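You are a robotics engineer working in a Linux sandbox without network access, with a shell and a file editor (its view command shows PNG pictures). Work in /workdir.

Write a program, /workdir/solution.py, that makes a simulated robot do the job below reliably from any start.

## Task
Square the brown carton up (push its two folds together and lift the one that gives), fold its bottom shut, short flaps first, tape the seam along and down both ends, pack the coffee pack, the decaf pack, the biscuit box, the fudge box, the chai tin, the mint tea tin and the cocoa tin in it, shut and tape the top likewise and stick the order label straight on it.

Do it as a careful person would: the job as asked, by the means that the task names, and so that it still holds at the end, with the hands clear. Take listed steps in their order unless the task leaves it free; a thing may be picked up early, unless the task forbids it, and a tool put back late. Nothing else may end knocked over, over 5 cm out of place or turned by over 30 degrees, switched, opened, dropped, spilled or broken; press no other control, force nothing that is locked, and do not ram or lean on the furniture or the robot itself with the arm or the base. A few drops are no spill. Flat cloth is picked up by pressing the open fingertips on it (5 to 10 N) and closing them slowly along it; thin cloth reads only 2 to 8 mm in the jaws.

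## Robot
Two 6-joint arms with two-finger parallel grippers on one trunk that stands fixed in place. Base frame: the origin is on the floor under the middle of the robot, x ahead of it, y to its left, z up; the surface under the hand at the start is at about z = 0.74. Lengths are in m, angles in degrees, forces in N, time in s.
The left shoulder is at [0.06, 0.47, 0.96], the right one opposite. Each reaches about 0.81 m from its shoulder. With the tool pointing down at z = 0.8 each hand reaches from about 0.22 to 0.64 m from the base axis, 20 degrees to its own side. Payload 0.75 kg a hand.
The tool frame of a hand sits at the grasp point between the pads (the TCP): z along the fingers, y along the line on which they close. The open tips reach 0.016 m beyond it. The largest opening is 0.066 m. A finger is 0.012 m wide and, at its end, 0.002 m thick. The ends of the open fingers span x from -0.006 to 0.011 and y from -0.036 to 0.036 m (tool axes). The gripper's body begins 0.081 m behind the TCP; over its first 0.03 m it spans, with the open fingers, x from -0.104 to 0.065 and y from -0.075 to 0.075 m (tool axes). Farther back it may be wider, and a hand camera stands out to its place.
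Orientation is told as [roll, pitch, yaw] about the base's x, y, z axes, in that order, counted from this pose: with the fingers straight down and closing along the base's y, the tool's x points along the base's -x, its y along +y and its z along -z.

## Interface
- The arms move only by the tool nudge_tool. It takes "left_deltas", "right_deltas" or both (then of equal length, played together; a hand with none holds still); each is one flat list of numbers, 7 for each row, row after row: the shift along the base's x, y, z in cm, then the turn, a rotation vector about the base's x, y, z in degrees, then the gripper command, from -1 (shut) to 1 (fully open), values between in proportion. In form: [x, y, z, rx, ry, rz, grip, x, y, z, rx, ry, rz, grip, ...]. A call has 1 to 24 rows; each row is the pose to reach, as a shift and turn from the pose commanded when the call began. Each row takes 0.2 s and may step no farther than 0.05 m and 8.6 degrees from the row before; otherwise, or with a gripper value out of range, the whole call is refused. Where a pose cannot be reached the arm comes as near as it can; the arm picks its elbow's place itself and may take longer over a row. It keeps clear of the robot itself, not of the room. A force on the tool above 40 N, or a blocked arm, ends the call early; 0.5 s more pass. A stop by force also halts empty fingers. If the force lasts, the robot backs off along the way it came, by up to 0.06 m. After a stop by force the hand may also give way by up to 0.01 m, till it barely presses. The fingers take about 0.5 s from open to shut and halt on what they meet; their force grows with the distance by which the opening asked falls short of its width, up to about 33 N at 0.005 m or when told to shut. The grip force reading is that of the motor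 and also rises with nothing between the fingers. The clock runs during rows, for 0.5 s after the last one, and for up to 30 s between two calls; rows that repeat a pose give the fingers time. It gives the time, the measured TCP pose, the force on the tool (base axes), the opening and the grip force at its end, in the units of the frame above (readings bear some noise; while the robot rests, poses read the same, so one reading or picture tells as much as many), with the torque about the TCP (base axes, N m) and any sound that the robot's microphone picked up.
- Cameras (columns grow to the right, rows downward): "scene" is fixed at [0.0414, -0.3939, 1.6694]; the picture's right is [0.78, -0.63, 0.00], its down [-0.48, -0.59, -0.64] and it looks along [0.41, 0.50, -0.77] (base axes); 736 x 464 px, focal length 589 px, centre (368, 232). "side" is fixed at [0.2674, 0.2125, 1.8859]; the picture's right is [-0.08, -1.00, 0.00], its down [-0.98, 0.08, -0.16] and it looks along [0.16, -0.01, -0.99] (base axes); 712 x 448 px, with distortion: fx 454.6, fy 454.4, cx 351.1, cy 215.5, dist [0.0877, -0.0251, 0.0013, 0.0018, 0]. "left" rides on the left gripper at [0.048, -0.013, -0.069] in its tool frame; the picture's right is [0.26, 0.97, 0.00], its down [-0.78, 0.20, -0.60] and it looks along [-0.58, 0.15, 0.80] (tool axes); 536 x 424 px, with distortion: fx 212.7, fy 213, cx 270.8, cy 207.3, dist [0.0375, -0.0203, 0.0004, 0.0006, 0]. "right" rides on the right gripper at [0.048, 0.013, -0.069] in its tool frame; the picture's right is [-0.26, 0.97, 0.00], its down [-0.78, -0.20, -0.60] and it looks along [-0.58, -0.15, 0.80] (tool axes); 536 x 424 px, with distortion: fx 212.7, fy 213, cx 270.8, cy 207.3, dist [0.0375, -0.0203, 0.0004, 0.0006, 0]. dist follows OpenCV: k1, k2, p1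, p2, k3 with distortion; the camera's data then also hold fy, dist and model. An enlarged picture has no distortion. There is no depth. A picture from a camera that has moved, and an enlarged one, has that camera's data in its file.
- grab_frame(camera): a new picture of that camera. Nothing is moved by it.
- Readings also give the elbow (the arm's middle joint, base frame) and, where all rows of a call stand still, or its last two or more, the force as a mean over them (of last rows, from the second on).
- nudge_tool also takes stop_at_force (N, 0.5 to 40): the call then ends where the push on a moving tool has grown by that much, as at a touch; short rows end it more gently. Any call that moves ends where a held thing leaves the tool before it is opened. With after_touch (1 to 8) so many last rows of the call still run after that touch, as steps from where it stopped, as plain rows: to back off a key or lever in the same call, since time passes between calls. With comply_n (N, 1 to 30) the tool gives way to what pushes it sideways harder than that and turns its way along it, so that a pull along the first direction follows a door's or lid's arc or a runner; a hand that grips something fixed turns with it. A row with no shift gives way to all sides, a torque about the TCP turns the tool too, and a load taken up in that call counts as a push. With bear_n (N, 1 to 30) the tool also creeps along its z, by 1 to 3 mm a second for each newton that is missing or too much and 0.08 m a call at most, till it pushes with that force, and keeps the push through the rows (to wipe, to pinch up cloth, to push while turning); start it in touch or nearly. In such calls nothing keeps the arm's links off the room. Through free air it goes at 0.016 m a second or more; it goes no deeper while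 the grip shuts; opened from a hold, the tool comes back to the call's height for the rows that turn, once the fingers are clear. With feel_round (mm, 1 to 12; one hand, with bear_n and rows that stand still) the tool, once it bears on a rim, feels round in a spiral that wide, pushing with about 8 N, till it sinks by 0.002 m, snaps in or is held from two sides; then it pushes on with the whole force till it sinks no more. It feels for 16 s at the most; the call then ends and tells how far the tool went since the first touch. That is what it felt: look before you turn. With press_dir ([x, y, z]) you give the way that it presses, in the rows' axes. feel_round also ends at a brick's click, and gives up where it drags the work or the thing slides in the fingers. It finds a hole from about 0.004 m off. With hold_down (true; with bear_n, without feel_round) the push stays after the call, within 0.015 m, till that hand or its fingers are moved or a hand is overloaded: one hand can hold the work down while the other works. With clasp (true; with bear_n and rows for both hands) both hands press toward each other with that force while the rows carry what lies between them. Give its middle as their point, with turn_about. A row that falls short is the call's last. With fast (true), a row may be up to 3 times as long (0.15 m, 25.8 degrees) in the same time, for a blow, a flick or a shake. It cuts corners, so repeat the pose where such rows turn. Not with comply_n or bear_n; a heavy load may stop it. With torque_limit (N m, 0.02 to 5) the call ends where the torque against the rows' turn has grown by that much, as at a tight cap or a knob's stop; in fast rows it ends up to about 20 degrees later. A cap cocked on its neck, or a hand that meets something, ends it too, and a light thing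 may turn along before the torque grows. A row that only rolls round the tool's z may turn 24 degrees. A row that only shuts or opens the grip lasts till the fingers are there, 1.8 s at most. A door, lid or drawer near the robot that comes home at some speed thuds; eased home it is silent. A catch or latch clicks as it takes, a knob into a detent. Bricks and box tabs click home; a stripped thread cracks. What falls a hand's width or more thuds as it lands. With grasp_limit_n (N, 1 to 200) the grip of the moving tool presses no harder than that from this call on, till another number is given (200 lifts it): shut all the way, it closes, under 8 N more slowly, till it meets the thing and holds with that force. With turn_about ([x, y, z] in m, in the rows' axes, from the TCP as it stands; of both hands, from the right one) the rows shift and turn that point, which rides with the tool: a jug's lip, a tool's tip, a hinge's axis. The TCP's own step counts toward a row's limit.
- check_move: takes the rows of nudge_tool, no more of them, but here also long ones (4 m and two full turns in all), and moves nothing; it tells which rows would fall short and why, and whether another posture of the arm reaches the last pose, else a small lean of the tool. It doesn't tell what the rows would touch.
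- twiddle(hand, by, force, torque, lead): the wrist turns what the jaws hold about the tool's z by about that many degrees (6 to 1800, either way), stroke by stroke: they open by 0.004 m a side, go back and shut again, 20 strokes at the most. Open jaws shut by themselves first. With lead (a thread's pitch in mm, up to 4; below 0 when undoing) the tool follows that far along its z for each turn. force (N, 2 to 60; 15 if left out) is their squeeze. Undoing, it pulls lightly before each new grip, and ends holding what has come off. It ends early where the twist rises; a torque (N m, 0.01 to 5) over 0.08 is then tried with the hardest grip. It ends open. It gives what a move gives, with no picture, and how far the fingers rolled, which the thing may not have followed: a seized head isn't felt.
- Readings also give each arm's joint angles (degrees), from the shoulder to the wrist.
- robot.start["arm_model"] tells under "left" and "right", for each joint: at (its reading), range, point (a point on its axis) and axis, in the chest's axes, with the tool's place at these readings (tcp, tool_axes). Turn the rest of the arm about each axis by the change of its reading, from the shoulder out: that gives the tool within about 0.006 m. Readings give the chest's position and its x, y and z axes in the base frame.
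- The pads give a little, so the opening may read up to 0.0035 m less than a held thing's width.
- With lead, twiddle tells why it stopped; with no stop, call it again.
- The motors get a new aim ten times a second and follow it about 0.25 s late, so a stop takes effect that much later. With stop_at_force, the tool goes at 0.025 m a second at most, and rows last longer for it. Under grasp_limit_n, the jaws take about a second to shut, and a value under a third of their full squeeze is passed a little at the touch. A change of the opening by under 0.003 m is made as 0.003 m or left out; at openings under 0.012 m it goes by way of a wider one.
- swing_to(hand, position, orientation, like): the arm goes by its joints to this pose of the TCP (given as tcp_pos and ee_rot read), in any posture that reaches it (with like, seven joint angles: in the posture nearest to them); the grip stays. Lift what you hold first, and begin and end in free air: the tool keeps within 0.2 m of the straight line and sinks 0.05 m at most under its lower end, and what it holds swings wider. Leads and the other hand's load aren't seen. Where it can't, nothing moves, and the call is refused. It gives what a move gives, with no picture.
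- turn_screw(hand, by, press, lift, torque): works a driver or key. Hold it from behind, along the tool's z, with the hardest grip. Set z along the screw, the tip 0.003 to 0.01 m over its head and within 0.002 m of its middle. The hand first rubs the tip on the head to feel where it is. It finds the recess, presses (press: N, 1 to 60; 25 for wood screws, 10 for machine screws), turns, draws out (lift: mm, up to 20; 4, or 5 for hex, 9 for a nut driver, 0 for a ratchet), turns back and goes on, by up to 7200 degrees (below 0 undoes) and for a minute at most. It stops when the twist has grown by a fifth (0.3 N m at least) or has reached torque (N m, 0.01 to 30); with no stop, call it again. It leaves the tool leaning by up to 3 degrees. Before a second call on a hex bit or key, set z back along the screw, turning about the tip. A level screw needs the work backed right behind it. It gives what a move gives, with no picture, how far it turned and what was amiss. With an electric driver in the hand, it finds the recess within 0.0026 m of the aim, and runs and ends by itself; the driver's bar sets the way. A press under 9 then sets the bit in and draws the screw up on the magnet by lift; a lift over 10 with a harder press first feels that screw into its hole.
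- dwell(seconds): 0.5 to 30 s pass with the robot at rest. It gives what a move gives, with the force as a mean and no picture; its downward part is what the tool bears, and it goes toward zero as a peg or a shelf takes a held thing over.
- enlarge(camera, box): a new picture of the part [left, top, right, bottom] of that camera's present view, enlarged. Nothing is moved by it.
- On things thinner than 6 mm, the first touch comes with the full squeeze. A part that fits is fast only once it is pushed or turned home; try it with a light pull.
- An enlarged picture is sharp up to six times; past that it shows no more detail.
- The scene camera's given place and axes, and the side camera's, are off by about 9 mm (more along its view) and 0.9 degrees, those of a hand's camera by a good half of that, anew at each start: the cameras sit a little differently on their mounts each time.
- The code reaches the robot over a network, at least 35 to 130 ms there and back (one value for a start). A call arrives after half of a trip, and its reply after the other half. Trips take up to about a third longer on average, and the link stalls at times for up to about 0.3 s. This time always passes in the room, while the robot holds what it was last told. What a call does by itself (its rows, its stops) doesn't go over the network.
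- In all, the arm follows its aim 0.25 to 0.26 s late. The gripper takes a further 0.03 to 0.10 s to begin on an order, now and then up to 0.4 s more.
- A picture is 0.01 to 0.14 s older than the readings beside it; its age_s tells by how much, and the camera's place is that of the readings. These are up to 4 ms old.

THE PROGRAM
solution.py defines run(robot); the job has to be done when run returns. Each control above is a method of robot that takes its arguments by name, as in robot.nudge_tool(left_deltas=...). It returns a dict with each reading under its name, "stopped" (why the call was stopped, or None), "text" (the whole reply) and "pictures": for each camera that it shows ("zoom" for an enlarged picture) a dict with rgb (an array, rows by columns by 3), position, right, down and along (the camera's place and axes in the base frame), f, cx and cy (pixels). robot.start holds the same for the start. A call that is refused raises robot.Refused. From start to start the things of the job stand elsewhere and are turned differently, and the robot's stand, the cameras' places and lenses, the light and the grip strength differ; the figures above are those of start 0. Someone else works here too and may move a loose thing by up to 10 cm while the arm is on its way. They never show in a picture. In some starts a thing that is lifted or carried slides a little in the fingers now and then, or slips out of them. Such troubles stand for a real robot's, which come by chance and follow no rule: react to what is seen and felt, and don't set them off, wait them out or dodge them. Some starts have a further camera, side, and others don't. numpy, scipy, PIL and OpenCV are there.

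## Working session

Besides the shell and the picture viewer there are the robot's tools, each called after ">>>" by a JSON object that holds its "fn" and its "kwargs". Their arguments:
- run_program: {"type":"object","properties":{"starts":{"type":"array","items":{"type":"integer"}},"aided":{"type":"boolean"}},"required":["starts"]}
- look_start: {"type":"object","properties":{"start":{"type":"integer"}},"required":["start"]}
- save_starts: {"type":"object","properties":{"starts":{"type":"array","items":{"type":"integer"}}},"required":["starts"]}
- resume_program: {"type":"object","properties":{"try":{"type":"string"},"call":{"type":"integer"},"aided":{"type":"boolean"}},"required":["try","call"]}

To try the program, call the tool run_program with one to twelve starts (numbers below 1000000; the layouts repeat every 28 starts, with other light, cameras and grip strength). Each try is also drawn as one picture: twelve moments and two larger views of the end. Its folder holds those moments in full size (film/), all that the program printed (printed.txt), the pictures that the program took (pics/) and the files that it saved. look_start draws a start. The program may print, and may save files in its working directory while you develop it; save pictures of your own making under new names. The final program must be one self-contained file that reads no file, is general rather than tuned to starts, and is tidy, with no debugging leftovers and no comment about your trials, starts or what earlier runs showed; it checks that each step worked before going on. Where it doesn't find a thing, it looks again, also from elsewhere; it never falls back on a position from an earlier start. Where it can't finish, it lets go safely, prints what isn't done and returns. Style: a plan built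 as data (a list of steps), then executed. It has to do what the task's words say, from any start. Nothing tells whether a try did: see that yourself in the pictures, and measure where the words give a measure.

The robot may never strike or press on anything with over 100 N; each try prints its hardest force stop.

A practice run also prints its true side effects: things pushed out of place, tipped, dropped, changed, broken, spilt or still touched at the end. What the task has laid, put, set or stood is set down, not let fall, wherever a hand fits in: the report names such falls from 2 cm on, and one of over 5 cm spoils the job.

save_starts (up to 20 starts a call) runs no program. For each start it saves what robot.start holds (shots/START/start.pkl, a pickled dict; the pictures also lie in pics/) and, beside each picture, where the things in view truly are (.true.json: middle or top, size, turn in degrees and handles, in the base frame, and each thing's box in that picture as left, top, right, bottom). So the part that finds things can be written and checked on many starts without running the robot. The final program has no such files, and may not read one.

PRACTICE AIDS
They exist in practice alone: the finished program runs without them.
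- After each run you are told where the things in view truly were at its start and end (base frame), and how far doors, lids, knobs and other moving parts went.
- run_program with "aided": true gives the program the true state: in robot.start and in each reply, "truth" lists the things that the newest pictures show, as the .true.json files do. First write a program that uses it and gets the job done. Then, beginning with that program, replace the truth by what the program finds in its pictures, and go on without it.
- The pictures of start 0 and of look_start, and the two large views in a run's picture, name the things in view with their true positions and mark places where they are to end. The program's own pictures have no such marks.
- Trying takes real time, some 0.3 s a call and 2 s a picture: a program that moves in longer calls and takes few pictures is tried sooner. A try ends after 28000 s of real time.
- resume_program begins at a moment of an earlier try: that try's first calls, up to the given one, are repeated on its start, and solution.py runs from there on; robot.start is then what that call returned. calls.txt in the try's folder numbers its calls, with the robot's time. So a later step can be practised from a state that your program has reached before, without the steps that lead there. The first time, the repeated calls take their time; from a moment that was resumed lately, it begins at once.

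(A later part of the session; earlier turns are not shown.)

```bash
cd /workdir; cat src/see.py
```

```text
# ---------------------------------------------------------------- pictures

TABLE = 0.74


class View:
    """A picture with the camera that took it."""

    def __init__(self, data, arm=None):
        self.rgb = np.ascontiguousarray(data["rgb"])
        R = np.column_stack([data["right"], data["down"], data["along"]])
        self.pose = self.told = Pose(data["position"], Rotation.from_matrix(R).as_matrix())
        self.K = np.array([[data["f"], 0, data["cx"]], [0, data.get("fy", data["f"]), data["cy"]], [0, 0, 1.0]])
        self.dist = np.array(data.get("dist", np.zeros(5)), float)
        self.size = np.array(self.rgb.shape[1::-1])
        self.clear = np.ones(self.rgb.shape[:2], bool)
        self.arm, self.masks = arm, {}
        if arm:
            self.joints = arm.joints
            self.in_hand = arm.told.inv() @ self.told
            self.tool = arm.chain(arm.joints)[2].inv() @ arm.told
            self.place()

    def place(self):
        """Puts a hand camera where the arm's calibration says it was."""
        arm = self.arm
        self.pose = arm.chain(self.joints + arm.offsets)[2] @ self.tool @ arm.lens @ self.in_hand

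    def grey(self):
        """Samples of the table's colour."""
        grid = np.array([[x, y, TABLE] for x in np.arange(0.3, 0.62, 0.01) for y in np.arange(-0.6, 0.6, 0.01)])
        rgb = self.at(self.rgb, self.project(grid[self.sees(grid)])).astype(float)
        return rgb[(rgb.min(1) > 0.75 * rgb.max(1)) & (rgb.max(1) > 45)]

    def balance(self, grey):
        """Scales the colours so that the table is 1 in each."""
        self.light = cv2.GaussianBlur((self.rgb / grey).astype(np.float32), (0, 0), 0.7)
        self.hsv = cv2.cvtColor(self.light, cv2.COLOR_RGB2HSV)

    def at(self, picture, pixels):
        px = np.clip(pixels.astype(int), 0, self.size - 1)
        return picture[px[:, 1], px[:, 0]]

    def sees(self, points, margin=2):
        c, px = self.pose.inv() @ points, self.project(points)
        ahead = c[:, 2] > 0.55 * np.hypot(c[:, 0], c[:, 1]) + 0.01
        return ahead & np.all((px > margin) & (px < self.size - margin), 1) & self.at(self.clear, px)

    def project(self, points):
        c = self.pose.inv() @ np.atleast_2d(points)
        depth = np.maximum(c[:, 2], 1e-3)
        x, y = c[:, 0] / depth, c[:, 1] / depth
        k1, k2, p1, p2, k3 = self.dist
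        r2 = np.minimum(x * x + y * y, 3.0)
        g = 1 + r2 * (k1 + r2 * (k2 + r2 * k3))
        u = x * g + 2 * p1 * x * y + p2 * (r2 + 2 * x * x)
        v = y * g + 2 * p2 * x * y + p1 * (r2 + 2 * y * y)
        return np.column_stack([u * self.K[0, 0] + self.K[0, 2], v * self.K[1, 1] + self.K[1, 2]])

    def sights(self, pixels):
        """The directions of pixels, in the camera's axes."""
        if not len(pixels):
            return np.zeros((0, 3))
        n = cv2.undistortPoints(np.asarray(pixels, float).reshape(-1, 1, 2), self.K, self.dist).reshape(-1, 2)
        return units(np.column_stack([n, np.ones(len(n))]))

    def on_level(self, pixels, z):
        d = self.sights(pixels) @ self.pose.R.T
        return self.pose.p + d * ((z - self.pose.p[2]) / np.minimum(d[:, 2], -1e-3))[:, None]


def units(v):
    return v / np.linalg.norm(v, axis=-1, keepdims=True)


class Colour:
    """A hue with the saturation and brightness (the table's is 1) that go with it."""

    def __init__(self, hue, spread, saturation, brightness=(0.15, 9.0), tint=None):
        self.hue, self.spread, self.saturation, self.brightness = hue, spread, saturation, brightness
        rgb = cv2.cvtColor(np.float32([[[hue, 1, 1]]]), cv2.COLOR_HSV2RGB)[0, 0]
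        self.tint = np.float32(unit(rgb - rgb.mean()) if tint is None else tint)

    def mask(self, view, pale=False):
        """Where a picture shows it; a pale face, seen aslant, counts only if that is asked for."""
        least = min(self.saturation[0], 0.33) if pale else self.saturation[0]
        if (self, least) not in view.masks:
            h, s, v = cv2.split(view.hsv)
            view.masks[self, least] = ((np.abs(wrap(h - self.hue)) <= self.spread) & (s >= least) & (s <= self.saturation[1])
                                       & (v >= self.brightness[0]) & (v <= self.brightness[1]))
        return view.masks[self, least]


CARD = Colour(32, 11, (0.24, 0.66))
VIVID = Colour(0, 180, (0.35, 1))
ROLL = Colour(31, 11, (0.33, 1))
RED = Colour(3, 11, (0.5, 1))
BLACK = Colour(0, 180, (0, 0.4), (0, 0.55), tint=-np.ones(3) / 6)
DARK = Colour(0, 180, (0, 0.4), (0, 0.4))
WHITE = Colour(0, 180, (0, 0.25), (1.15, 9), tint=np.ones(3) / 6)

# ---------------------------------------------------------------- shapes


def block(size, at=(0, 0, 0), rounded=0.0):
    """The corners of a block that stands on the point given."""
    signs = np.array([[a, b, c] for a in (-1, 1) for b in (-1, 1) for c in (-1, 1)])
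    cuts = 0.586 * rounded * (1 - np.eye(3)) if rounded else np.zeros((1, 3))
    return np.vstack([signs * (np.array(size) / 2 - cut) for cut in cuts]) + at + Z * size[2] / 2


def drum(radius, height, at):
    return np.array([heading(a) * radius + Z * z for a in range(0, 360, 15) for z in (0, height)]) + at


def edges_of(points):
    """The edges of a convex body: for each, its two ends and the normals of its two faces."""
    hull = ConvexHull(points)
    normal = hull.equations[:, :3]
    return np.array([[*points[np.delete(corners, k)], normal[i], normal[j]]
                     for i, corners in enumerate(hull.simplices) for k, j in enumerate(hull.neighbors[i])
                     if i < j and normal[i] @ normal[j] < 0.999])


def border(a, b, face, outward):
    """The free edge of a thin sheet."""
    return [a, b, face, unit(0.05 * outward - face)]


class Thing:
    """A rigid thing of coloured parts, [(colour, edges), ...].

    It is searched for by blocks, [(colour, size, foot), ...], and kept clear of by its bulk, (size, foot);
    in a hand, by balls that cover it.
    """

    def __init__(self, name, parts, blocks, period=180, bulk=None):
        self.name, self.parts, self.blocks, self.period = name, parts, blocks, period
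        self.size, self.foot = map(np.array, bulk or blocks[0][1:])
        self.state = self.pose = None
        self.pieces, self.on_table = [self], True
        self.weight, self.centre, self.contact = 0.8, Z * self.size[2] / 2, np.zeros(3)
        self.balls = np.array([[*self.centre + x * (self.size[0] - self.size[1]) * X, 0.03] for x in (-0.5, 0, 0.5)])

    def arrange(self, state):
        """Stands it on the table at (x, y, yaw)."""
        self.state = np.array(state, float)
        self.pose = Pose(vec(*state[:2], TABLE), rot(Z, state[2]))

    def bulk(self):
        return [(self.pose @ Pose(self.foot + Z * self.size[2] / 2), self.size)] if self.pose and self.on_table else []

    def gap(self, point):
        """How far from a point its bulk lies, seen from above."""
        return norm(np.maximum(np.abs(self.pose.inv() @ vec(*point[:2], TABLE) - self.foot) - self.size / 2, 0)[:2])

    def shadow(self, view):
        return np.zeros(view.clear.shape, bool)


def place_of(pose):
    return vec(*pose.p[:2], math.degrees(math.atan2(pose.R[1, 0], pose.R[0, 0])))


def packet(name, size, colour, rounded=0.0):
    return Thing(name, [(colour, edges_of(block(size, rounded=rounded)))], [(colour, size, (0, 0, 0))])


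def tin(name, colour):
    shape = np.vstack([block((0.0454, 0.0454, 0.001)), block((0.0474, 0.0474, 0.0001), (0, 0, 0.0357))])
    return Thing(name, [(colour, edges_of(shape))], [(colour, (0.048, 0.048, 0.036), (0, 0, 0))], 90)


def goods():
    return [packet("coffee pack", (0.095, 0.048, 0.034), BLACK, 0.006),
            packet("decaf pack", (0.095, 0.048, 0.034), Colour(223, 14, (0.42, 1)), 0.0065),
            packet("biscuit box", (0.1, 0.045, 0.03), Colour(43, 7, (0.62, 1))),
            packet("fudge box", (0.075, 0.045, 0.028), Colour(338, 12, (0.28, 0.8))),
            tin("chai tin", Colour(3, 11, (0.36, 1))),
            tin("mint tea tin", Colour(115, 30, (0.22, 1))),
            tin("cocoa tin", Colour(22, 7, (0.55, 1)))]


def flat_carton():
    """The flat carton about its middle: the flaps' edges lie along y, the folds along x."""
    edges = [border(vec(0.137 * s, -0.202, 0.0138), vec(0.137 * s, 0.032, 0.0138), Z, s * X) for s in (-1, 1)]
    for y, low, high in ((-0.204, 0.006, 0.0138), (0.203, 0.0005, 0.008)):
        edges += [[vec(-0.045, y, z), vec(0.045, y, z), face, Y * np.sign(y)] for z, face in ((low, -Z), (high, Z))]
        edges += [[vec(0.055 * s, y - 0.001 * np.sign(y), z), vec(0.128 * s, y - 0.001 * np.sign(y), z), face, Y * np.sign(y)]
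                  for s in (-1, 1) for z, face in ((low, -Z), (high, Z))]
    return Thing("flat carton", [(CARD, np.array(edges))], [(CARD, (0.272, 0.407, 0.004), (0, 0, 0.006))])


def tape_gun():
    """The gun lying on its side, about the middle of its outline: x runs from the handle to the roller."""
    handle, roll = (RED, (0.1305, 0.022, 0.03), (-0.08825, -0.017, 0.014)), (0.036, 0.0085, 0.005)
    parts = [(RED, block(*handle[1:], 0.006)), (ROLL, drum(0.054, 0.048, roll)), (RED, drum(0.0357, 0.001, roll + 0.0474 * Z))]
    gun = Thing("tape gun", [(colour, edges_of(shape)) for colour, shape in parts],
                [handle, (RED, (0.06, 0.06, 0.002), (*roll[:2], 0.052))], 360, ((0.307, 0.125, 0.058), (0, 0, 0)))
    gun.weight, gun.centre, gun.contact = 5.5, vec(0.025, -0.005, 0.029), vec(0.1415, -0.0505, 0.029)
    gun.balls = np.array([[x, -0.017, 0.029, 0.02] for x in (-0.14, -0.11, -0.08)]
                         + [[0.036, 0.0085, 0.029, 0.06], [0.095, -0.025, 0.029, 0.035], [0.138, -0.044, 0.029, 0.032]])
    return gun


def order_label(height=0.075):
    """The label, so high over the table, with the bulk of its feeder: x runs from its free end inward."""
    size, foot = (0.114, 0.076, 0.0002), (0, 0, height)
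    label = Thing("order label", [(WHITE, edges_of(block(size, foot)))], [(WHITE, size, foot)], 180, ((0.15, 0.11, height), (0.018, 0, 0)))
    label.weight, label.balls = 0.0, np.array([[0, 0, height - drop, 0.045] for drop in (0.015, 0.05)])
    return label


LENGTH, WIDTH, FLAP, BOARD = 0.24, 0.17, 0.086, 0.0035
SPANS, HINGES = vec(WIDTH, LENGTH, WIDTH, LENGTH), vec(0.047, 0.051, 0.047, 0.051)  # of the walls toward +x, +y, -x and -y
PANELS = np.column_stack([np.r_[SPANS + 2 * BOARD, SPANS - 0.006, SPANS - 0.006], np.full(12, BOARD), np.r_[2 * HINGES, np.full(8, FLAP)]])
SEAM = np.array([[x, 0, BOARD / 2] for x in np.linspace(-0.11, 0.11, 23)])
FLAT = 2  # the angle between the walls of the flat carton
SHEAR, LOWER, UPPER, SHORT, LONG = 3, [4, 5, 6, 7], [8, 9, 10, 11], [8, 10], [9, 11]  # places in the carton's state


class Carton:
    """Four walls and eight flaps; its x runs along the long walls, its z along the tube.

    Its state holds x, y, yaw, the angle between the walls and how far each flap is folded in. Lying, it is
    placed by the wall that it lies on, else by its middle. A flap has the same number as a piece and in the state.
    """

    name = "carton"

    def __init__(self):
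        self.pieces = [Thing("panel", [(CARD, edges_of(block(size)))], [(CARD, size, (0, 0, 0))]) for size in PANELS]
        self.state = self.pose = None
        self.lying = self.on_table = True

    def arrange(self, state):
        self.state = np.array(state, float)
        facing, across = heading(90 - state[SHEAR]), heading(180 - state[SHEAR])
        outward = np.tile([facing, Y, -facing, -Y], (3, 1))
        middles = np.tile([X * LENGTH, across * WIDTH, -X * LENGTH, -across * WIDTH], (3, 1)) / 2 + outward * BOARD / 2
        folds = np.radians(np.r_[np.zeros(4), state[4:]])[:, None]
        up = np.repeat([Z, -Z, Z], 4, 0) * np.cos(folds) - outward * np.sin(folds)
        along = np.cross(Z, outward)
        R = rot(Z, state[2]) @ (np.column_stack([Y, Z, X]) if self.lying else np.eye(3))
        axes = R @ np.stack([along, np.cross(up, along), up], 2)
        feet = (middles + np.r_[-HINGES, -HINGES, HINGES][:, None] * Z) @ R.T
        corners = feet[:, None] + (np.array([[-0.5, 0, 0], [0.5, 0, 0], [0.5, 0, 1], [-0.5, 0, 1]]) * PANELS[:, None]) @ axes.transpose(0, 2, 1)
        lowest = (corners[..., 2].min(1) - np.abs(axes[:, 2, 1]) * BOARD / 2).min()
        self.pose = Pose(vec(*(state[:2] - self.lying * (R @ middles[3])[:2]), TABLE - lowest), R)
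        self.corners = corners + self.pose.p
        for piece, foot, own in zip(self.pieces, feet, axes):
            piece.pose = Pose(self.pose.p + foot, own)

    def expect(self, places, values):
        state = self.state.copy()
        state[places] = values
        self.arrange(state)

    @property
    def top(self):
        """The frame in the middle between the upper long flaps' hinges."""
        return self.pose @ Pose(Z * HINGES[1])

    def bulk(self):
        return [block for piece in self.pieces for block in piece.bulk()] if self.on_table else []

    def shadow(self, view, shrink=1):
        """Where a picture, made so many times smaller, should show it."""
        mask = np.zeros(view.size[::-1] // shrink, np.uint8)
        for corners in view.project(self.corners.reshape(-1, 3)).reshape(-1, 4, 2):
            cv2.fillConvexPoly(mask, np.int32(16 * np.clip(corners / shrink - 0.5, -1500, 1500)), 1, shift=4)
        return mask > 0


# ---------------------------------------------------------------- fitting


def solve(misses, x, sigma, soft, rounds=4, likely=None):
    """Makes the misses small, paying little heed to those well over `soft`; x keeps within about sigma of what is likely."""
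    likely, x = x if likely is None else likely, np.array(x, float)
    for _ in range(rounds):
        r = misses(x)
        J = np.column_stack([(misses(x + 1e-3 * step) - r) / 1e-3 for step in np.diag(sigma)])
        weight = 0.25 / (soft ** 2 + r ** 2)
        step = np.linalg.solve(J.T @ (J * weight[:, None]) + np.eye(len(x)), -J.T @ (weight * r) - (x - likely) / sigma)
        x += step * sigma
        if np.abs(step).max() < 0.003:
            break
    return x, misses(x)


def trace(view, thing, reach, covered=None):
    """Finds a thing's outline within so many pixels of where it should be, but where other pieces cover the background.

    Gives rows of (sight, edge's start, edge's end), and for how many it looked.
    """
    found, sought = [np.zeros((0, 3, 3))], 0
    eye = thing.pose.inv() @ view.pose.p
    for colour, edges in thing.parts:
        a, b, one, other = edges.transpose(1, 0, 2)
        rim = np.sum(one * (eye - a), 1) * np.sum(other * (eye - a), 1) < 0
        a, b, out = a[rim], b[rim], (one + other)[rim]
        across = units(np.cross(a - eye, b - eye))
        flip = (np.sum(across * out, 1) < 0)[:, None]
        a, b, across = np.where(flip, b, a), np.where(flip, a, b), np.where(flip, -across, across)
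        length = view.K[0, 0] * np.linalg.norm(units(a - eye) - units(b - eye), axis=1)
        count = np.where(length < 3, 0, np.ceil(np.sqrt(length / 2))).astype(int)
        if not count.sum():
            continue
        which = np.repeat(np.arange(len(a)), count)
        points = a[which] + (b - a)[which] * np.concatenate([(np.arange(n) + 1) / (n + 1) for n in count])[:, None]
        px = view.project(thing.pose @ points)
        normal = units(view.project(thing.pose @ (points + 1e-4 * across[which])) - px + 1e-9)
        open_to_view = view.sees(thing.pose @ points, 5) & view.at(view.clear, px + 3 * normal)
        if covered is not None:
            open_to_view &= ~(view.at(covered, px + 2.5 * normal) | view.at(covered, px + 6 * normal))
        steps = np.arange(-reach - 3, reach + 3.1, 0.5)
        line = np.float32(px[:, None] + steps[:, None] * normal[:, None] - 0.5)
        tint = cv2.remap(view.light, line[..., 0], line[..., 1], cv2.INTER_LINEAR) @ colour.tint
        fall = np.minimum(tint[:, 3:-9], tint[:, 1:-11] + 0.05) - np.maximum(tint[:, 9:-3], tint[:, 12:])
        best, rows = 6 + np.argmax(fall * (1 - 0.2 * np.abs(steps[6:-6]) / reach), 1), np.arange(len(px))
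        near = tint[rows[:, None], best[:, None] + np.arange(-4, 5)]
        slope = np.maximum(-np.diff(near, axis=1), 0) ** 2 + 1e-12
        px = px + normal * (steps[best] + slope @ np.arange(-1.75, 1.8, 0.5) / slope.sum(1))[:, None]
        own = colour.mask(view, pale=True)
        open_to_view &= view.at(view.clear, px + 3 * normal)
        if colour is not BLACK:
            open_to_view &= ~view.at(DARK.mask(view), px + 3 * normal)
        ok = open_to_view & (fall[rows, best - 6] > 0.045) & (view.at(own, px - 1.5 * normal) | view.at(own, px - 2.5 * normal))
        found.append(np.stack([view.sights(px[ok]), a[which][ok], b[which][ok]], 1))
        sought += open_to_view.sum()
    return np.concatenate(found), sought


def off_edge(view, thing, traced):
    """By how many pixels traced points lie outside the thing's edges."""
    eye = thing.pose.inv() @ view.pose
    across = units(np.cross(traced[:, 1] - eye.p, traced[:, 2] - eye.p))
    return view.K[0, 0] * np.sum(across * (traced[:, 0] @ eye.R.T), 1)


def paint(views, colour, heights, cells):
    """For places on the table: 1 where the views agree on a body of this colour between two heights, -1 where on none."""
    votes, weights = 0.0, 0.1
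    for view in views:
        mask = cv2.morphologyEx(colour.mask(view).astype(np.uint8), cv2.MORPH_CLOSE, np.ones((5, 5))) > 0
        levels = [np.column_stack([cells, np.full(len(cells), TABLE + z)]) for z in heights]
        seen = np.array([view.sees(points) for points in levels])
        filled = np.all(~seen | [view.at(mask, view.project(points)) for points in levels], 0)
        steep = np.maximum(units(view.pose.p - levels[0])[:, 2], 0) ** 2
        weight = steep * np.where(filled, seen.mean(0), 1.0)
        votes, weights = votes + weight * (2.0 * filled - 1), weights + weight
    return votes / weights


def search(views, thing, area, avoid=(), cell=0.004):
    """The likeliest place (x, y, yaw) of a thing within an area (two corners), and how well it fits, from 0 to 1."""
    reach = max(norm(np.abs(foot[:2]) + np.array(size[:2]) / 2) for _, size, foot in thing.blocks) + 0.015
    half = math.ceil(reach / cell)
    xs, ys = (np.arange(low - half * cell, high + half * cell, cell) for low, high in zip(*area))
    cells = np.stack(np.meshgrid(xs, ys, indexing="ij"), -1)
    maps = [np.float32(paint(views, colour, (foot[2] + 0.25 * size[2], foot[2] + size[2]), cells.reshape(-1, 2))).reshape(cells.shape[:2])
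            for colour, size, foot in thing.blocks]
    free = np.ones(cells.shape[:2], bool)
    for at, radius in avoid:
        free &= np.linalg.norm(cells - at[:2], axis=-1) > radius
    local = np.stack(np.meshgrid(*[np.arange(-half, half + 1) * cell] * 2, indexing="ij"), -1)
    best = (None, -1.0)
    for yaw in np.arange(-thing.period / 2, thing.period / 2, min(15.0, 0.6 / reach)):
        fit = 0.0
        for (_, size, foot), painted in zip(thing.blocks, maps):
            beyond = (np.abs(local @ rot(Z, yaw)[:2, :2] - foot[:2]) - np.array(size[:2]) / 2).max(-1)
            core, ring = (beyond < 0) & (beyond > -0.03), (beyond > 0.002) & (beyond < 0.012)
            fit = fit + cv2.filter2D(painted, -1, np.float32(core / core.sum() - ring / ring.sum()), borderType=cv2.BORDER_CONSTANT)
        fit = np.where(free, fit / 2 / len(maps), -1)[half:-half, half:-half]
        i, j = np.unravel_index(np.argmax(fit), fit.shape)
        if fit[i, j] > best[1]:
            best = (vec(*cells[i + half, j + half], yaw), float(fit[i, j]))
    return best


def refine(views, thing, sigma=(0.05, 0.05, 10)):
    """Fits a thing's state, where sigma lets it vary, to its outline; gives the share of the outline in view that fits."""
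    sigma, state = np.array(sigma, float), thing.state.copy()
    free = sigma > 0
    likely = state[free]
    for reach, soft in ((9, 3.0), (5, 1.2), (3, 0.6)):
        shadows = [thing.shadow(view) for view in views]
        traces = [(view, piece, *trace(view, piece, reach, covered)) for view, covered in zip(views, shadows) for piece in thing.pieces]
        if sum(len(t[2]) for t in traces) < 8:
            return 0.0

        def misses(x):
            state[free] = x
            thing.arrange(state)
            return np.concatenate([off_edge(*t[:3]) for t in traces if len(t[2])])
        left = solve(misses, state[free], sigma[free], soft, likely=likely)[1]
    rim = max(2, 0.5 / norm(views[0].pose.p - thing.pose.p))  # from close by, a rounded edge shows pale
    return float(np.sum((left > -rim) & (left < 2)) / (sum(t[3] for t in traces) + 3))


def climb(score, state, sigma):
    """Steps a state, by ever smaller shares of sigma, to where the score is greatest."""
    best = score(state)
    for size in (1, 0.5, 0.25, 0.12):
        before = -np.inf
        while best > before:
            before = best
            for step in size * np.diag(sigma)[sigma > 0]:
                best, state = max([(best, state)] + [(score(trial), trial) for trial in (state + step, state - step)], key=lambda t: t[0])
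    return state


def match(views, carton, sigma, lookalikes):
    """Lays the carton over the card that the views show, from afar; gives the share of it in view that shows as card.

    What lies within the points of a lookalike doesn't count.
    """
    likely, maps = carton.state, []
    for view in views:
        card = CARD.mask(view)
        shown = np.float32(np.where(card, 1, -1) * (view.clear & (card | ~(BLACK.mask(view) | VIVID.mask(view)))))
        for points in lookalikes:
            if view.sees(points).any():
                cv2.fillConvexPoly(shown, cv2.convexHull(np.int32(np.clip(view.project(points), -1500, 1500))), 0)
        area = (4 * norm(view.pose.p - carton.pose.p) / view.K[0, 0]) ** 2
        maps.append(area * cv2.resize(shown, tuple(view.size // 4), interpolation=cv2.INTER_AREA))
    under = lambda: np.concatenate([shown[carton.shadow(view, 4)] for view, shown in zip(views, maps)])

    def score(state):
        carton.arrange(state)
        return under().sum() - np.repeat([2e-4, 5e-4], [4, 8]) @ (np.abs(state - likely) / np.maximum(sigma, 1e-9))
    state = climb(score, likely, sigma * (np.arange(12) < 3))
    for flap in LONG + SHORT if sigma[UPPER].any() else []:
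        state = max((np.where(np.arange(12) == flap, fold, state) for fold in (state[flap], 0, 30, 60, 90)), key=score)
    carton.arrange(climb(score, state, sigma))
    return float(np.maximum(under(), 0).sum() / (np.abs(under()).sum() + 1e-4))


def taped_share(views, top, line):
    """The share of some points in the top's frame that show tape: it is redder than the card on both sides."""
    def redness(view, side):
        rgb = np.mean([view.at(view.light, view.project(top @ (np.array(line) + y * Y))) for y in side + np.linspace(-0.008, 0.008, 5)], 0)
        return np.log((rgb[:, 0] + 0.01) / (rgb[:, 1] + 0.01))
    shown = [view.sees(top @ line) & (redness(view, 0) > np.maximum(redness(view, 0.048), redness(view, -0.048)) + 0.055) for view in views]
    return float(np.mean(np.any(shown, 0)))
```

```bash
cd /workdir; cat src/label.py src/dev.py; cat brief.sh logs.sh; ls runs | tail -8
```

```text
# ---------------------------------------------------------------- the job: the label

LABEL_PLACE = Pose((0, -0.043, BOARD / 2))  # on the carton's top, beside the seam
LABEL_BEND = vec(-0.019, 0, 0)  # where the label bends when its free end is raised


class Labeller(Packer):
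    """Takes the label from its feeder and sticks it on."""

    def take_label(self):
        """Pinches the label's free end, bending it up, and peels the label off its feeder."""
        rig, right, label = self.rig, self.right, self.label
        sheet = lambda: label.pose @ Pose(label.size[2] * Z)
        beside = lambda frame, grip, *way: [frame @ Pose((x, 0, z)) @ grip for x, z in way]
        coming, leaving = [(-0.08, 0.05), (-0.04, -0.012), (-0.004, -0.012)], [(-0.02, 0.004), (-0.07, 0.045), (-0.09, 0.105)]

        def plan():
            room, options = rig.clearance(right, 0.03, self.obstacles(label)), []
            for tilt, skew, roll in product((30, 35, 42), (10, -10, 20, -20, 30, -30), (1, -1)):
                grip = Pose(LABEL_BEND, rot(Y, tilt)) @ fingertip(-0.022 * X, rot(Z, skew) @ tool_axes(X, roll * Z))
                scores = [ease(right, beside(sheet(), grip, *coming, *leaving), room),
                          ease(right, beside(self.carton.top @ LABEL_PLACE, grip, (0.024, 0.1), (0, 0), (-0.06, 0.04)))]
                options.append((less(all(scores) and sum(scores) or None, abs(tilt - 35) / 3 + abs(skew) / 10), grip))
            grip = best_of(options, "take the label")
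            return {right: beside(sheet(), grip, coming[0])}, grip

        self.stand_back(self.left)
        grip = self.approach(label, plan)
        rig.move(right, right.aim, right.aim, *beside(sheet(), grip, coming[1]), grip=jaws(0.03), speed=0.1, grasp_limit_n=200)
        rig.settle(right)
        rig.move(right, *beside(sheet(), grip, coming[2]), speed=0.05)
        rig.settle(right)
        rig.push(right, sheet() @ grip, grip=-1, hold=3)
        right.carry(label, (Pose(label.size[2] * Z) @ grip).inv())
        rig.push(right, *beside(sheet(), grip, *leaving))

    def stick_label(self):
        """Lays the hanging label down from its far end, holds it with one finger while the other hand lets go, and smooths it."""
        rig, left, right = self.rig, self.left, self.right
        place = lambda: self.carton.top @ LABEL_PLACE
        grip = Pose(-self.label.size[2] * Z) @ right.in_hand.inv()
        hand = lambda *way: [place() @ Pose((x, 0, z)) @ grip for x, z in way]
        finger = lambda x, z=0.0: place() @ fingertip(vec(x, 0, z), tool_axes(lean(52, -80), -X))
        rig.travel({right: hand((0.024, 0.11))}, speed=0.15, spin=30)
        if not self.confirm(self.carton, [rig.look(left)]):
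            self.watch(left)
        rig.move(right, *hand((0.024, 0.077)), speed=0.1)
        rig.settle(right)
        rig.push(right, *hand((0.024, 0.052), (0.008, 0.027), (-0.001, 0.007)))
        right.carry()
        rig.travel({left: [finger(0.03, 0.05), finger(0.03, 0.015)]}, grip=-1)
        rig.settle(left)
        rig.push(left, finger(0.03), load=-8 * Z)
        rig.grip(right, 0.01, hold=2)
        rig.push(right, *hand((-0.016, 0.007), (-0.034, 0.009), (-0.064, 0.04)))
        rig.move(left, finger(0.03, 0.03))
        self.stand_back(right)
        rig.move(left, finger(0.045, 0.015))
        rig.push(left, finger(0.045), finger(0.0), finger(-0.045), load=-8 * Z)
        rig.move(left, finger(-0.045, 0.05))

    def is_labelled(self):
        """Whether the label lies flat and straight on the carton's top."""
        self.stand_back(*self.arms)
        views, top = [self.rig.look(arm) for arm in self.arms], self.carton.top @ Pose(Z * BOARD / 2)
        stuck = order_label(top.p[2] - TABLE)
        if not self.pick_out(stuck, views, around(top.p, 0.1)):
            return False
        return abs(wrap(stuck.state[2] - self.carton.state[2], 90)) < 6
# ================================================================ DEV
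import time, pickle, builtins, os, glob, traceback
from PIL import Image
np.set_printoptions(precision=4, suppress=True, linewidth=200)
_log = open('log.txt', 'w')
def print(*a, **k):
    builtins.print(*a, **k, file=_log); _log.flush()
def ints(v): return '(' + ','.join(str(int(round(float(x)))) for x in v) + ')'
class Quit(Exception): pass
D = dict(truth={}, n=0, job=None, verbose=False)
def now(): return D['job'].rig.reply.get('time', -1)
def st(tag='', who='lr'):
    s = '   %s t=%.1f' % (tag, now())
    for a in D['job'].arms:
        if a.name[0] in who: s += ' | %s p%s e%s r%.1f F%s o%.1f' % (a.name[0], ints(1000*a.pose.p), ints(1000*(a.pose.p - a.aim.p)), a.pose.gap(a.aim)[1], ints(a.force), 1000*a.opening)
    print(s)
class Spy:
    def __init__(self, robot): self.robot, self.start, self.Refused = robot, robot.start, robot.Refused
    def __getattr__(self, k): return getattr(self.robot, k)
    def grab_frame(self, camera):
        r = self.robot.grab_frame(camera=camera); D['truth'] = {t['name']: t for t in r.get('truth') or []}; D.setdefault('all', {}).update(D['truth']); D['shot'] = r
        return r
def snap(cam='scene', name=None, at=None, size=0.45):
    robot = D['job'].rig.robot; r = robot.grab_frame(cam); p = r['pictures'][cam]
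    if at is not None:
        v = View(p); c = v.project(at)[0]; h = size / 2 * v.K[0, 0] / norm(v.pose.p - at); H, W = v.rgb.shape[:2]
        p = robot.enlarge(camera=cam, box=[int(b) for b in (max(0, c[0] - h * 1.5), max(0, c[1] - h), min(W, c[0] + h * 1.5), min(H, c[1] + h))])['pictures']['zoom']
    Image.fromarray(p['rgb']).save('%s.png' % (name or 's%04d' % now()))
def true_box(T=None):
    from scipy.optimize import least_squares
    T={k.replace('brown carton ',''):t for k,t in (T or D['truth']).items() if 'pivot' in t}
    if len(T)<2: return None
    phi=[t['now'] if k!='back wall' else 180-t['now'] for k,t in T.items() if 'wall' in k]
    def model(phi):
        c,s=math.cos(math.radians(phi)),math.sin(math.radians(phi)); u=vec(-c,s,0); n=vec(s,c,0); m={}
        for e,sg in (('bottom',-1),('top',1)):
            m['front %s flap'%e]=(-0.085*u+vec(0,-0.00175,0.051*sg),-sg*X); m['back %s flap'%e]=(0.085*u+vec(0,0.00175,0.051*sg),sg*X)
            m['right %s flap'%e]=(-0.12*X-0.00175*n+0.047*sg*Z,sg*u); m['left %s flap'%e]=(0.12*X+0.00175*n+0.047*sg*Z,-sg*u)
        m['right wall']=(-0.12*X-0.085*u,-Z); m['back wall']=(-0.12*X+0.085*u,-Z); m['left wall']=(0.12*X+0.085*u,-Z)
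        return m
    def res(x):
        P=Pose(x[:3],from_turn(x[3:6])); m=model(x[6])
        return np.concatenate([np.r_[P@m[k][0]-t['pivot'],0.05*(P.R@m[k][1]-t['axis'])] for k,t in T.items()]+[[(x[6]-p)*0.01 for p in phi],[(x[6]-90)*1e-5]])
    best=None
    for r in ([70,70,70],[0,0,0],[170,0,0],[0,170,0],[0,0,170],[120,120,0]):
        b=least_squares(res,np.r_[0.45,0,0.85,r,90]); best=b if best is None or b.cost<best.cost else best
        if best.cost<1e-5: break
    x=best.x
    return Pose(x[:3],from_turn(x[3:6])),x[6],{k.replace(' bottom flap','B').replace(' top flap','T'):round(t['now']) for k,t in T.items() if 'flap' in k}
def box_line(T=None):
    c=D['job'].carton; b=true_box(T); s='est %s y%.0f sh%.0f U%s'%(ints(1000*c.pose.p),c.state[2],c.state[3],ints(c.state[8:]))
    if b:
        B,phi,fl=b; hd=lambda P: math.degrees(math.atan2(P.R[1,0],P.R[0,0]))
        s+=' | err%s %.1f up%s phi%.0f '%(ints(1000*(c.pose.p-B.p)),wrap(hd(c.pose)-hd(B),180),ints(10*B.R[:,2]),phi)+' '.join(sorted('%s%s=%d'%(k[0],k[-1],v) for k,v in fl.items() if abs(v)>2))
    return s
def thing_line(t):
    tr=next((v for k,v in D.get('all',{}).items() if k.endswith(t.name)),None)
    if t.pose is None: return t.name[:4]+' none'
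    return '%s%s'%(t.name[:4],ints([*(1000*(t.state[:2]-tr['centre'][:2])),wrap(t.state[2]-tr['yaw'],t.period)])+('T%d'%tr['tilt'] if tr.get('tilt',0)>3 else '') if tr else '?')
def keep(views, tag):
    D['n'] += 1
    job=D['job']
    pickle.dump(dict(views=[dict(jpg=cv2.imencode('.png',v.rgb)[1],pose=(v.pose.p,v.pose.R),K=v.K,dist=v.dist,arm=v.arm.name,grey=v.arm.grey,clear=np.packbits(v.clear),tool=(v.arm.pose.p,v.arm.pose.R)) for v in views],
        carton=(job.carton.state,job.carton.lying),things={t.name:t.state for t in job.things},truth=D.get('all'),fresh=D['truth']),open('v%04d_%s.pkl'%(now(),tag),'wb'))
def wrapm(cls, name, after=None, before=None):
    if not hasattr(cls,name): return
    f=getattr(cls,name)
    def g(self,*a,**k):
        if before: before(self,*a,**k)
        r=f(self,*a,**k)
        if after: after(self,r,*a,**k)
        return r
    g.__name__=name; setattr(cls,name,g)
_refine,_match=refine,match
def refine(views,thing,*a,**k):
    r=_refine(views,thing,*a,**k); D['q']=r; D['views']=views; return r
def match(views,thing,*a,**k):
    before=thing.state; r=_match(views,thing,*a,**k); D['m']=r; D['views']=views; D['moved']=thing.state-before; return r
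_look=Rig.look
def _look2(self,arm):
    v=_look(self,arm); D.setdefault('recent',[]).append(D['truth']); return v
Rig.look=_look2
def merged(n):
    T={}
    for t in D['recent'][-n:]: T.update(t)
    return T
wrapm(Eyes,'watch',lambda j,r,*a:(print('   watch t=%.0f m%.2f q%.2f n%d'%(now(),D['m'],D['q'],len(r)),box_line(merged(len(a) or 2))),keep(r,'watch')))
def _conf(j,r,t,views):
    if t is j.carton:
        if not r or D['verbose']: print('   confirm',r,'m%.2f'%D['m'],ints(D['moved'][:3]*vec(1000,1000,1)),box_line(merged(len(views))))
    else: print('   confirm',r,'q%.2f'%D['q'],thing_line(t))
    keep(views,'confirm')
wrapm(Eyes,'confirm',_conf)
wrapm(Eyes,'pick_out',lambda j,r,t,v,a:(print('   pick_out',r,'q%.2f'%D.get('q',0),thing_line(t)),len(v)<5 and keep(v,'pick')))
wrapm(Eyes,'survey',lambda j,r:print('   ',*[thing_line(t) for t in j.things],box_line(D['all'])))
def gun_line(job):
    t=D['truth'].get('red tape gun'); h=job.held; h.arrange(h.state); P=h.pose@Pose((0,0,0.029))
    return 'gun %s %s '%(ints(1000*h.state[:3]),np.round(h.state[3:],1))+(t and 'err %s yaw %.1f tilt %.1f'%(ints(1000*job.carton.top.R.T@(P.p-t['centre'])),wrap(math.degrees(math.atan2(P.R[1,0],P.R[0,0]))-t['yaw']),math.degrees(math.acos(P.R[2,2]))-t['tilt']) or '')
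wrapm(Taper,'tape',lambda j,r,*a:D.update(taping=0),lambda j,*a:D.update(taping=1))
def _cg(j,r):
    q=_refine(D['views'],j.held,(0.01,0.001,0.005,1.5,8,2)); print('   check t=%.0f q%.2f'%(now(),q),gun_line(j)); keep(D['views'],'gun')
wrapm(Taper,'check_gun',_cg)
def roller_line(j):
    R,T=j.right,j.carton.top; P=T.inv()@R.pose@R.in_hand
    return 'roller %s tilt %.1f skew %.1f pitch %.0f F%s load %.1f o%.1f left %s'%(ints(1000*(P@j.gun.contact)),math.degrees(P.R[2,2]),math.degrees(P.R[0,2]),math.degrees(math.asin(-P.R[2,0])),ints(T.R.T@R.felt()),norm(R.load),1000*R.opening,ints(1000*(j.left.pose.p-j.left.aim.p)))
_take = Rig.take
def _take2(self, reply):
    extra = [l for l in reply['text'].split('\n') if not l.startswith(('time:', 'left_', 'right_', 'chest')) and 'joints allow' not in l and 'stops so far' not in l and l!='heard: rip']
    if extra: print('  >> t=%.1f' % reply.get('time', -1), ' / '.join(extra)[:170])
    _take(self, reply)
    if D['verbose']>1: st()
    if D['verbose'] and D.get('taping'): print('     t=%.1f'%now(),roller_line(D['job']),'rip' if 'rip' in reply['text'] else '')
Rig.take = _take2
def flat(v):
    return ('Pose',v.p,v.R) if isinstance(v,Pose) else v
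def unflat(v):
    return Pose(v[1],v[2]) if isinstance(v,tuple) and len(v)==3 and isinstance(v[0],str) and v[0]=='Pose' else v
def plain(o): return {k:flat(v) for k,v in vars(o).items() if isinstance(v,(Pose,np.ndarray,int,float,bool,str,type(None),np.floating,np.bool_))}
def save(job,where):
    d=dict(where=where,job=plain(job),arms=[plain(a) for a in job.arms],things=[plain(t) for t in job.things],carton=plain(job.carton),truth=D.get('all'),held=job.held.state if job.right.holds is job.gun else None,holds=[a.holds and a.holds.name for a in job.arms])
    pickle.dump(d,open('/workdir/states/%s_%07.1f.pkl'%(os.getpid(),now()),'wb'))
def restore(job):
    t=job.rig.robot.start['time']; best=None
    if t<1: return (0,0)
    for f in sorted(glob.glob('/workdir/states/*.pkl'),key=os.path.getmtime):
        dt=t-float(f.split('_')[-1][:-4])
        if -25<dt<25:
            d=pickle.load(open(f,'rb')); e=sum(np.abs(s['joints']-a.joints).sum() for s,a in zip(d['arms'],job.arms))+0.02*abs(dt)
            if best is None or e<=best[0]+0.01: best=(e,d)
    print('resume',best and (round(best[0],2),best[1]['where']))
    d=best[1]; D['all']=d['truth'] or {}
    for o,s in zip([job,job.carton,*job.arms,*job.things],[d['job'],d['carton'],*d['arms'],*d['things']]): vars(o).update({k:unflat(v) for k,v in s.items() if o not in job.things or k in ('state','pose','on_table')})
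    job.carton.arrange(job.carton.state)
    for a in job.arms: a.read(job.rig.reply)
    for a,n in zip(job.arms,d.get('holds',[None,None])): a.carry(n and next(t for t in job.things if t.name==n),a.in_hand)
    if job.gun_home is None: job.gun_home=job.gun.state
    if d.get('held') is not None: job.held=HeldGun(job.gun,job.right); job.held.arrange(d['held'])
    return d['where']
def good_line(job,t):
    tr=D['truth'].get(t.name); T=job.carton.top; b=true_box(); T=T.shifted(b[0].p-job.carton.pose.p) if b else T
    return tr and 'at%s yaw %d tilt %d'%(ints(1000*(T.inv()@vec(*tr['centre']))),wrap(tr['yaw']-job.carton.state[2],t.period),tr['tilt'])
_search=search
def search(*a):
    D['search']=r=_search(*a); D['views']=a[0]; return r
wrapm(Packer,'sees_inside',lambda j,r,t:(print('   inside',r,'fit %.2f'%D['search'][1],good_line(j,t)),keep(D['views'],'packed')))
wrapm(Packer,'turn',lambda j,r,t:print('   turned t=%.0f'%now(),ints(t.state*vec(1000,1000,1))),lambda j,t:print('   turn',t.name,ints(t.state*vec(1000,1000,1))))
wrapm(Packer,'lift',lambda j,a,t,c:print('   lifted %s t=%.0f %s g%s z%s o%.1f'%(t.name,now(),a.name,ints(1000*a.in_hand.inv().p),ints(100*a.in_hand.inv().R[:,2]),1000*a.opening)))
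wrapm(Packer,'spare_place',lambda j,r,a,b:print('   spare place',a.holds.name,ints(a.holds.state*vec(1000,1000,1))))
wrapm(Eyes,'set_down',lambda j,r,a,*b,**k:st('set down',a.name[0]))
_share=taped_share
def taped_share(views,*a):
    r=_share(views,*a); print('   taped share %.2f'%r); keep(views,'tape'); return r
def label_line(job):
    tr=D['truth'].get('order label'); return tr and 'label at%s yaw %.1f tilt %d'%(ints(1000*(job.carton.top.inv()@vec(*tr['centre']))),wrap(tr['yaw']+90-job.carton.state[2],180),tr['tilt'])
wrapm(Labeller,'is_labelled',lambda j,r:print('   labelled',r,label_line(j),box_line()))
_play=Rig.play
def _play2(self,rows,touching=(),**o):
    n=D.get('trace')
    if not n or not touching or not D.get('trace_on',lambda:True)(): return _play(self,rows,touching,**o)
    for k in range(0,len(next(iter(rows.values()))),n):
        _play(self,{a:r[k:k+n] for a,r in rows.items()},touching,**o); self.robot.grab_frame('scene'); b=true_box()
        s='   t=%.1f'%now()
        for a in touching: s+=' %s tip%s e%s F%s'%(a.name[0],ints(1000*(a.pose@vec(0.0025,0,0.016))),ints(1000*(a.pose.p-a.aim.p)),ints(a.felt()))
        print(s,b and 'box%s x%s phi%.0f %s'%(ints(1000*b[0].p),ints(100*b[0].R[:,0]),b[1],' '.join('%s%s=%d'%(k[0],k[-1],v) for k,v in b[2].items() if abs(v)>2)))
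        if D.get('snaps'): snap('scene',None,D['job'].carton.pose.p,0.4)
Rig.play=_play2
def _push_line(self,r,*a,**k):
    if D.get('tips') and D['step']==D['tips']: print('     t=%.1f'%now(),*['%s%s F%s'%(a.name[0],ints(1000*(a.pose@vec(0.0025,-0.033*(a.opening>0.03),0.016))),ints(a.felt())) for a in self.arms],'%.1f'%(1000*norm(self.left.pose@vec(0.0025,0,0.016)-self.right.pose@vec(0.0025,-0.033,0.016))))
wrapm(Rig,'follow',_push_line)
wrapm(Job,'recover',lambda j,r:(D.update(recovered=True),print('   recovered t=%.0f'%now())))
def run(robot):
    job=D['job']=Job(Spy(robot)); first=restore(job); t0=time.time(); first=globals().get('FIRST') or first
    def failed(e):
        st('FAILED'); snap('scene',None,job.carton.pose.p if job.carton.pose else vec(0.4,0,0.8),0.6); job.carton.pose and print('   ',box_line())
        if 'views' in D: keep(D['views'],'fail')
        D['fails']=D.get('fails',0)+1
        if D['fails']>MOST_FAILS: print('quit:',e); raise Quit()
    def logged(i,j,step,check=False):
        def f(job,*a):
            if D.get('skip',0)>j and not check: return
            D['skip']=0; D['step']=(i,j)
            if STOP and (i,j)>=STOP: save(job,(i,j)); print('STEP %d.%d stop t=%.1f'%(i,j,now())); snap('scene','end',job.carton.pose.p); raise Quit()
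            save(job,(i,j))
            if not check: print('STEP %d.%d %s %s t=%.1f'%(i,j,step.__name__,a[0] if a else '',now()))
            try: r=step(job,*a)
            except Failed as e: failed(e); raise
            if check and not r:
                print('STEP %d.%d check false t=%.1f'%(i,j,now()))
                if not D.get('recovered'): failed('check')
            D['recovered']=False
            return r
        return f
    try:
        D['skip']=first[1]
        if 'experiment' in globals(): return experiment(job)
        for i,(name,steps,check) in enumerate(PLAN):
            own=lambda j,s,c=False:(logged(i,j,getattr(Job,s[0].__name__),c),*s[1:])
            if i>=first[0] and not do_stage(job,name,[own(j,s) for j,s in enumerate(steps)],own(len(steps),check,True)): print('NOT DONE',name); job.let_go(); break
        else:
            print('ALL DONE t=%.0f real %.0f'%(now(),time.time()-t0)); save(job,(len(PLAN),0)); snap('scene','end',job.carton.pose.p)
    except Quit: pass
    except Exception: print(traceback.format_exc())
#!/bin/bash
# brief.sh n : condensed logs
[ ${1:-1} -gt 12 ] && { echo "n is a COUNT of last runs"; exit; }
cd /workdir; date; ./logs.sh ${1:-1} 'confirm True|pick_out True|check t=|set down|lifted|watch t=|STEP \d+\.\d (watch|shift|survey|make_room)|STEP (7|8|9|1[0-3])\.2 pack|taped share (1|0.9)|inside True|tape\(' | python3 -c "
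import sys,re
out='';
for l in sys.stdin:
    l=l.rstrip(); m=re.match(r'STEP (\d+\.\d) (\w+).* t=(\d+).* call (\d+)',l)
    if m and m[2]!='check': out+=' %s:%s@%s#%s'%(m[1],m[2][:6],m[3],m[4]); continue
    if out: print(out); out=''
    print(l[:230])
print(out)"
#!/bin/bash
[ ${1:-1} -gt 12 ] && { echo "n is a COUNT of last runs"; exit; }
# logs.sh n [grep-v pattern]: logs of the last n runs, with call numbers for the steps
cd /workdir; for R in $(ls -d runs/* | sort -t/ -k2 -n | tail -${1:-1}); do echo "== $R"; python3 - $R "${2:-^$}" <<'PY'
import sys,re
R=sys.argv[1]
try: calls=[(int(l.split()[0]),float(l.split()[1])) for l in open(R+'/calls.txt') if l[0].isdigit()]
except Exception: calls=[]
for l in open(R+'/log.txt'):
    l=l.rstrip()
    if re.search(sys.argv[2],l): continue
    m=re.match(r'(STEP|ALL).* t=([\d.]+)',l)
    if m and calls: l+=' call %d'%min(calls,key=lambda c:abs(c[1]-float(m[2])))[0]
    print(l[:260])
PY
done
150_start4
151_start4
152_start10
152_start11
152_start12
152_start13
152_start9
153_start12
```

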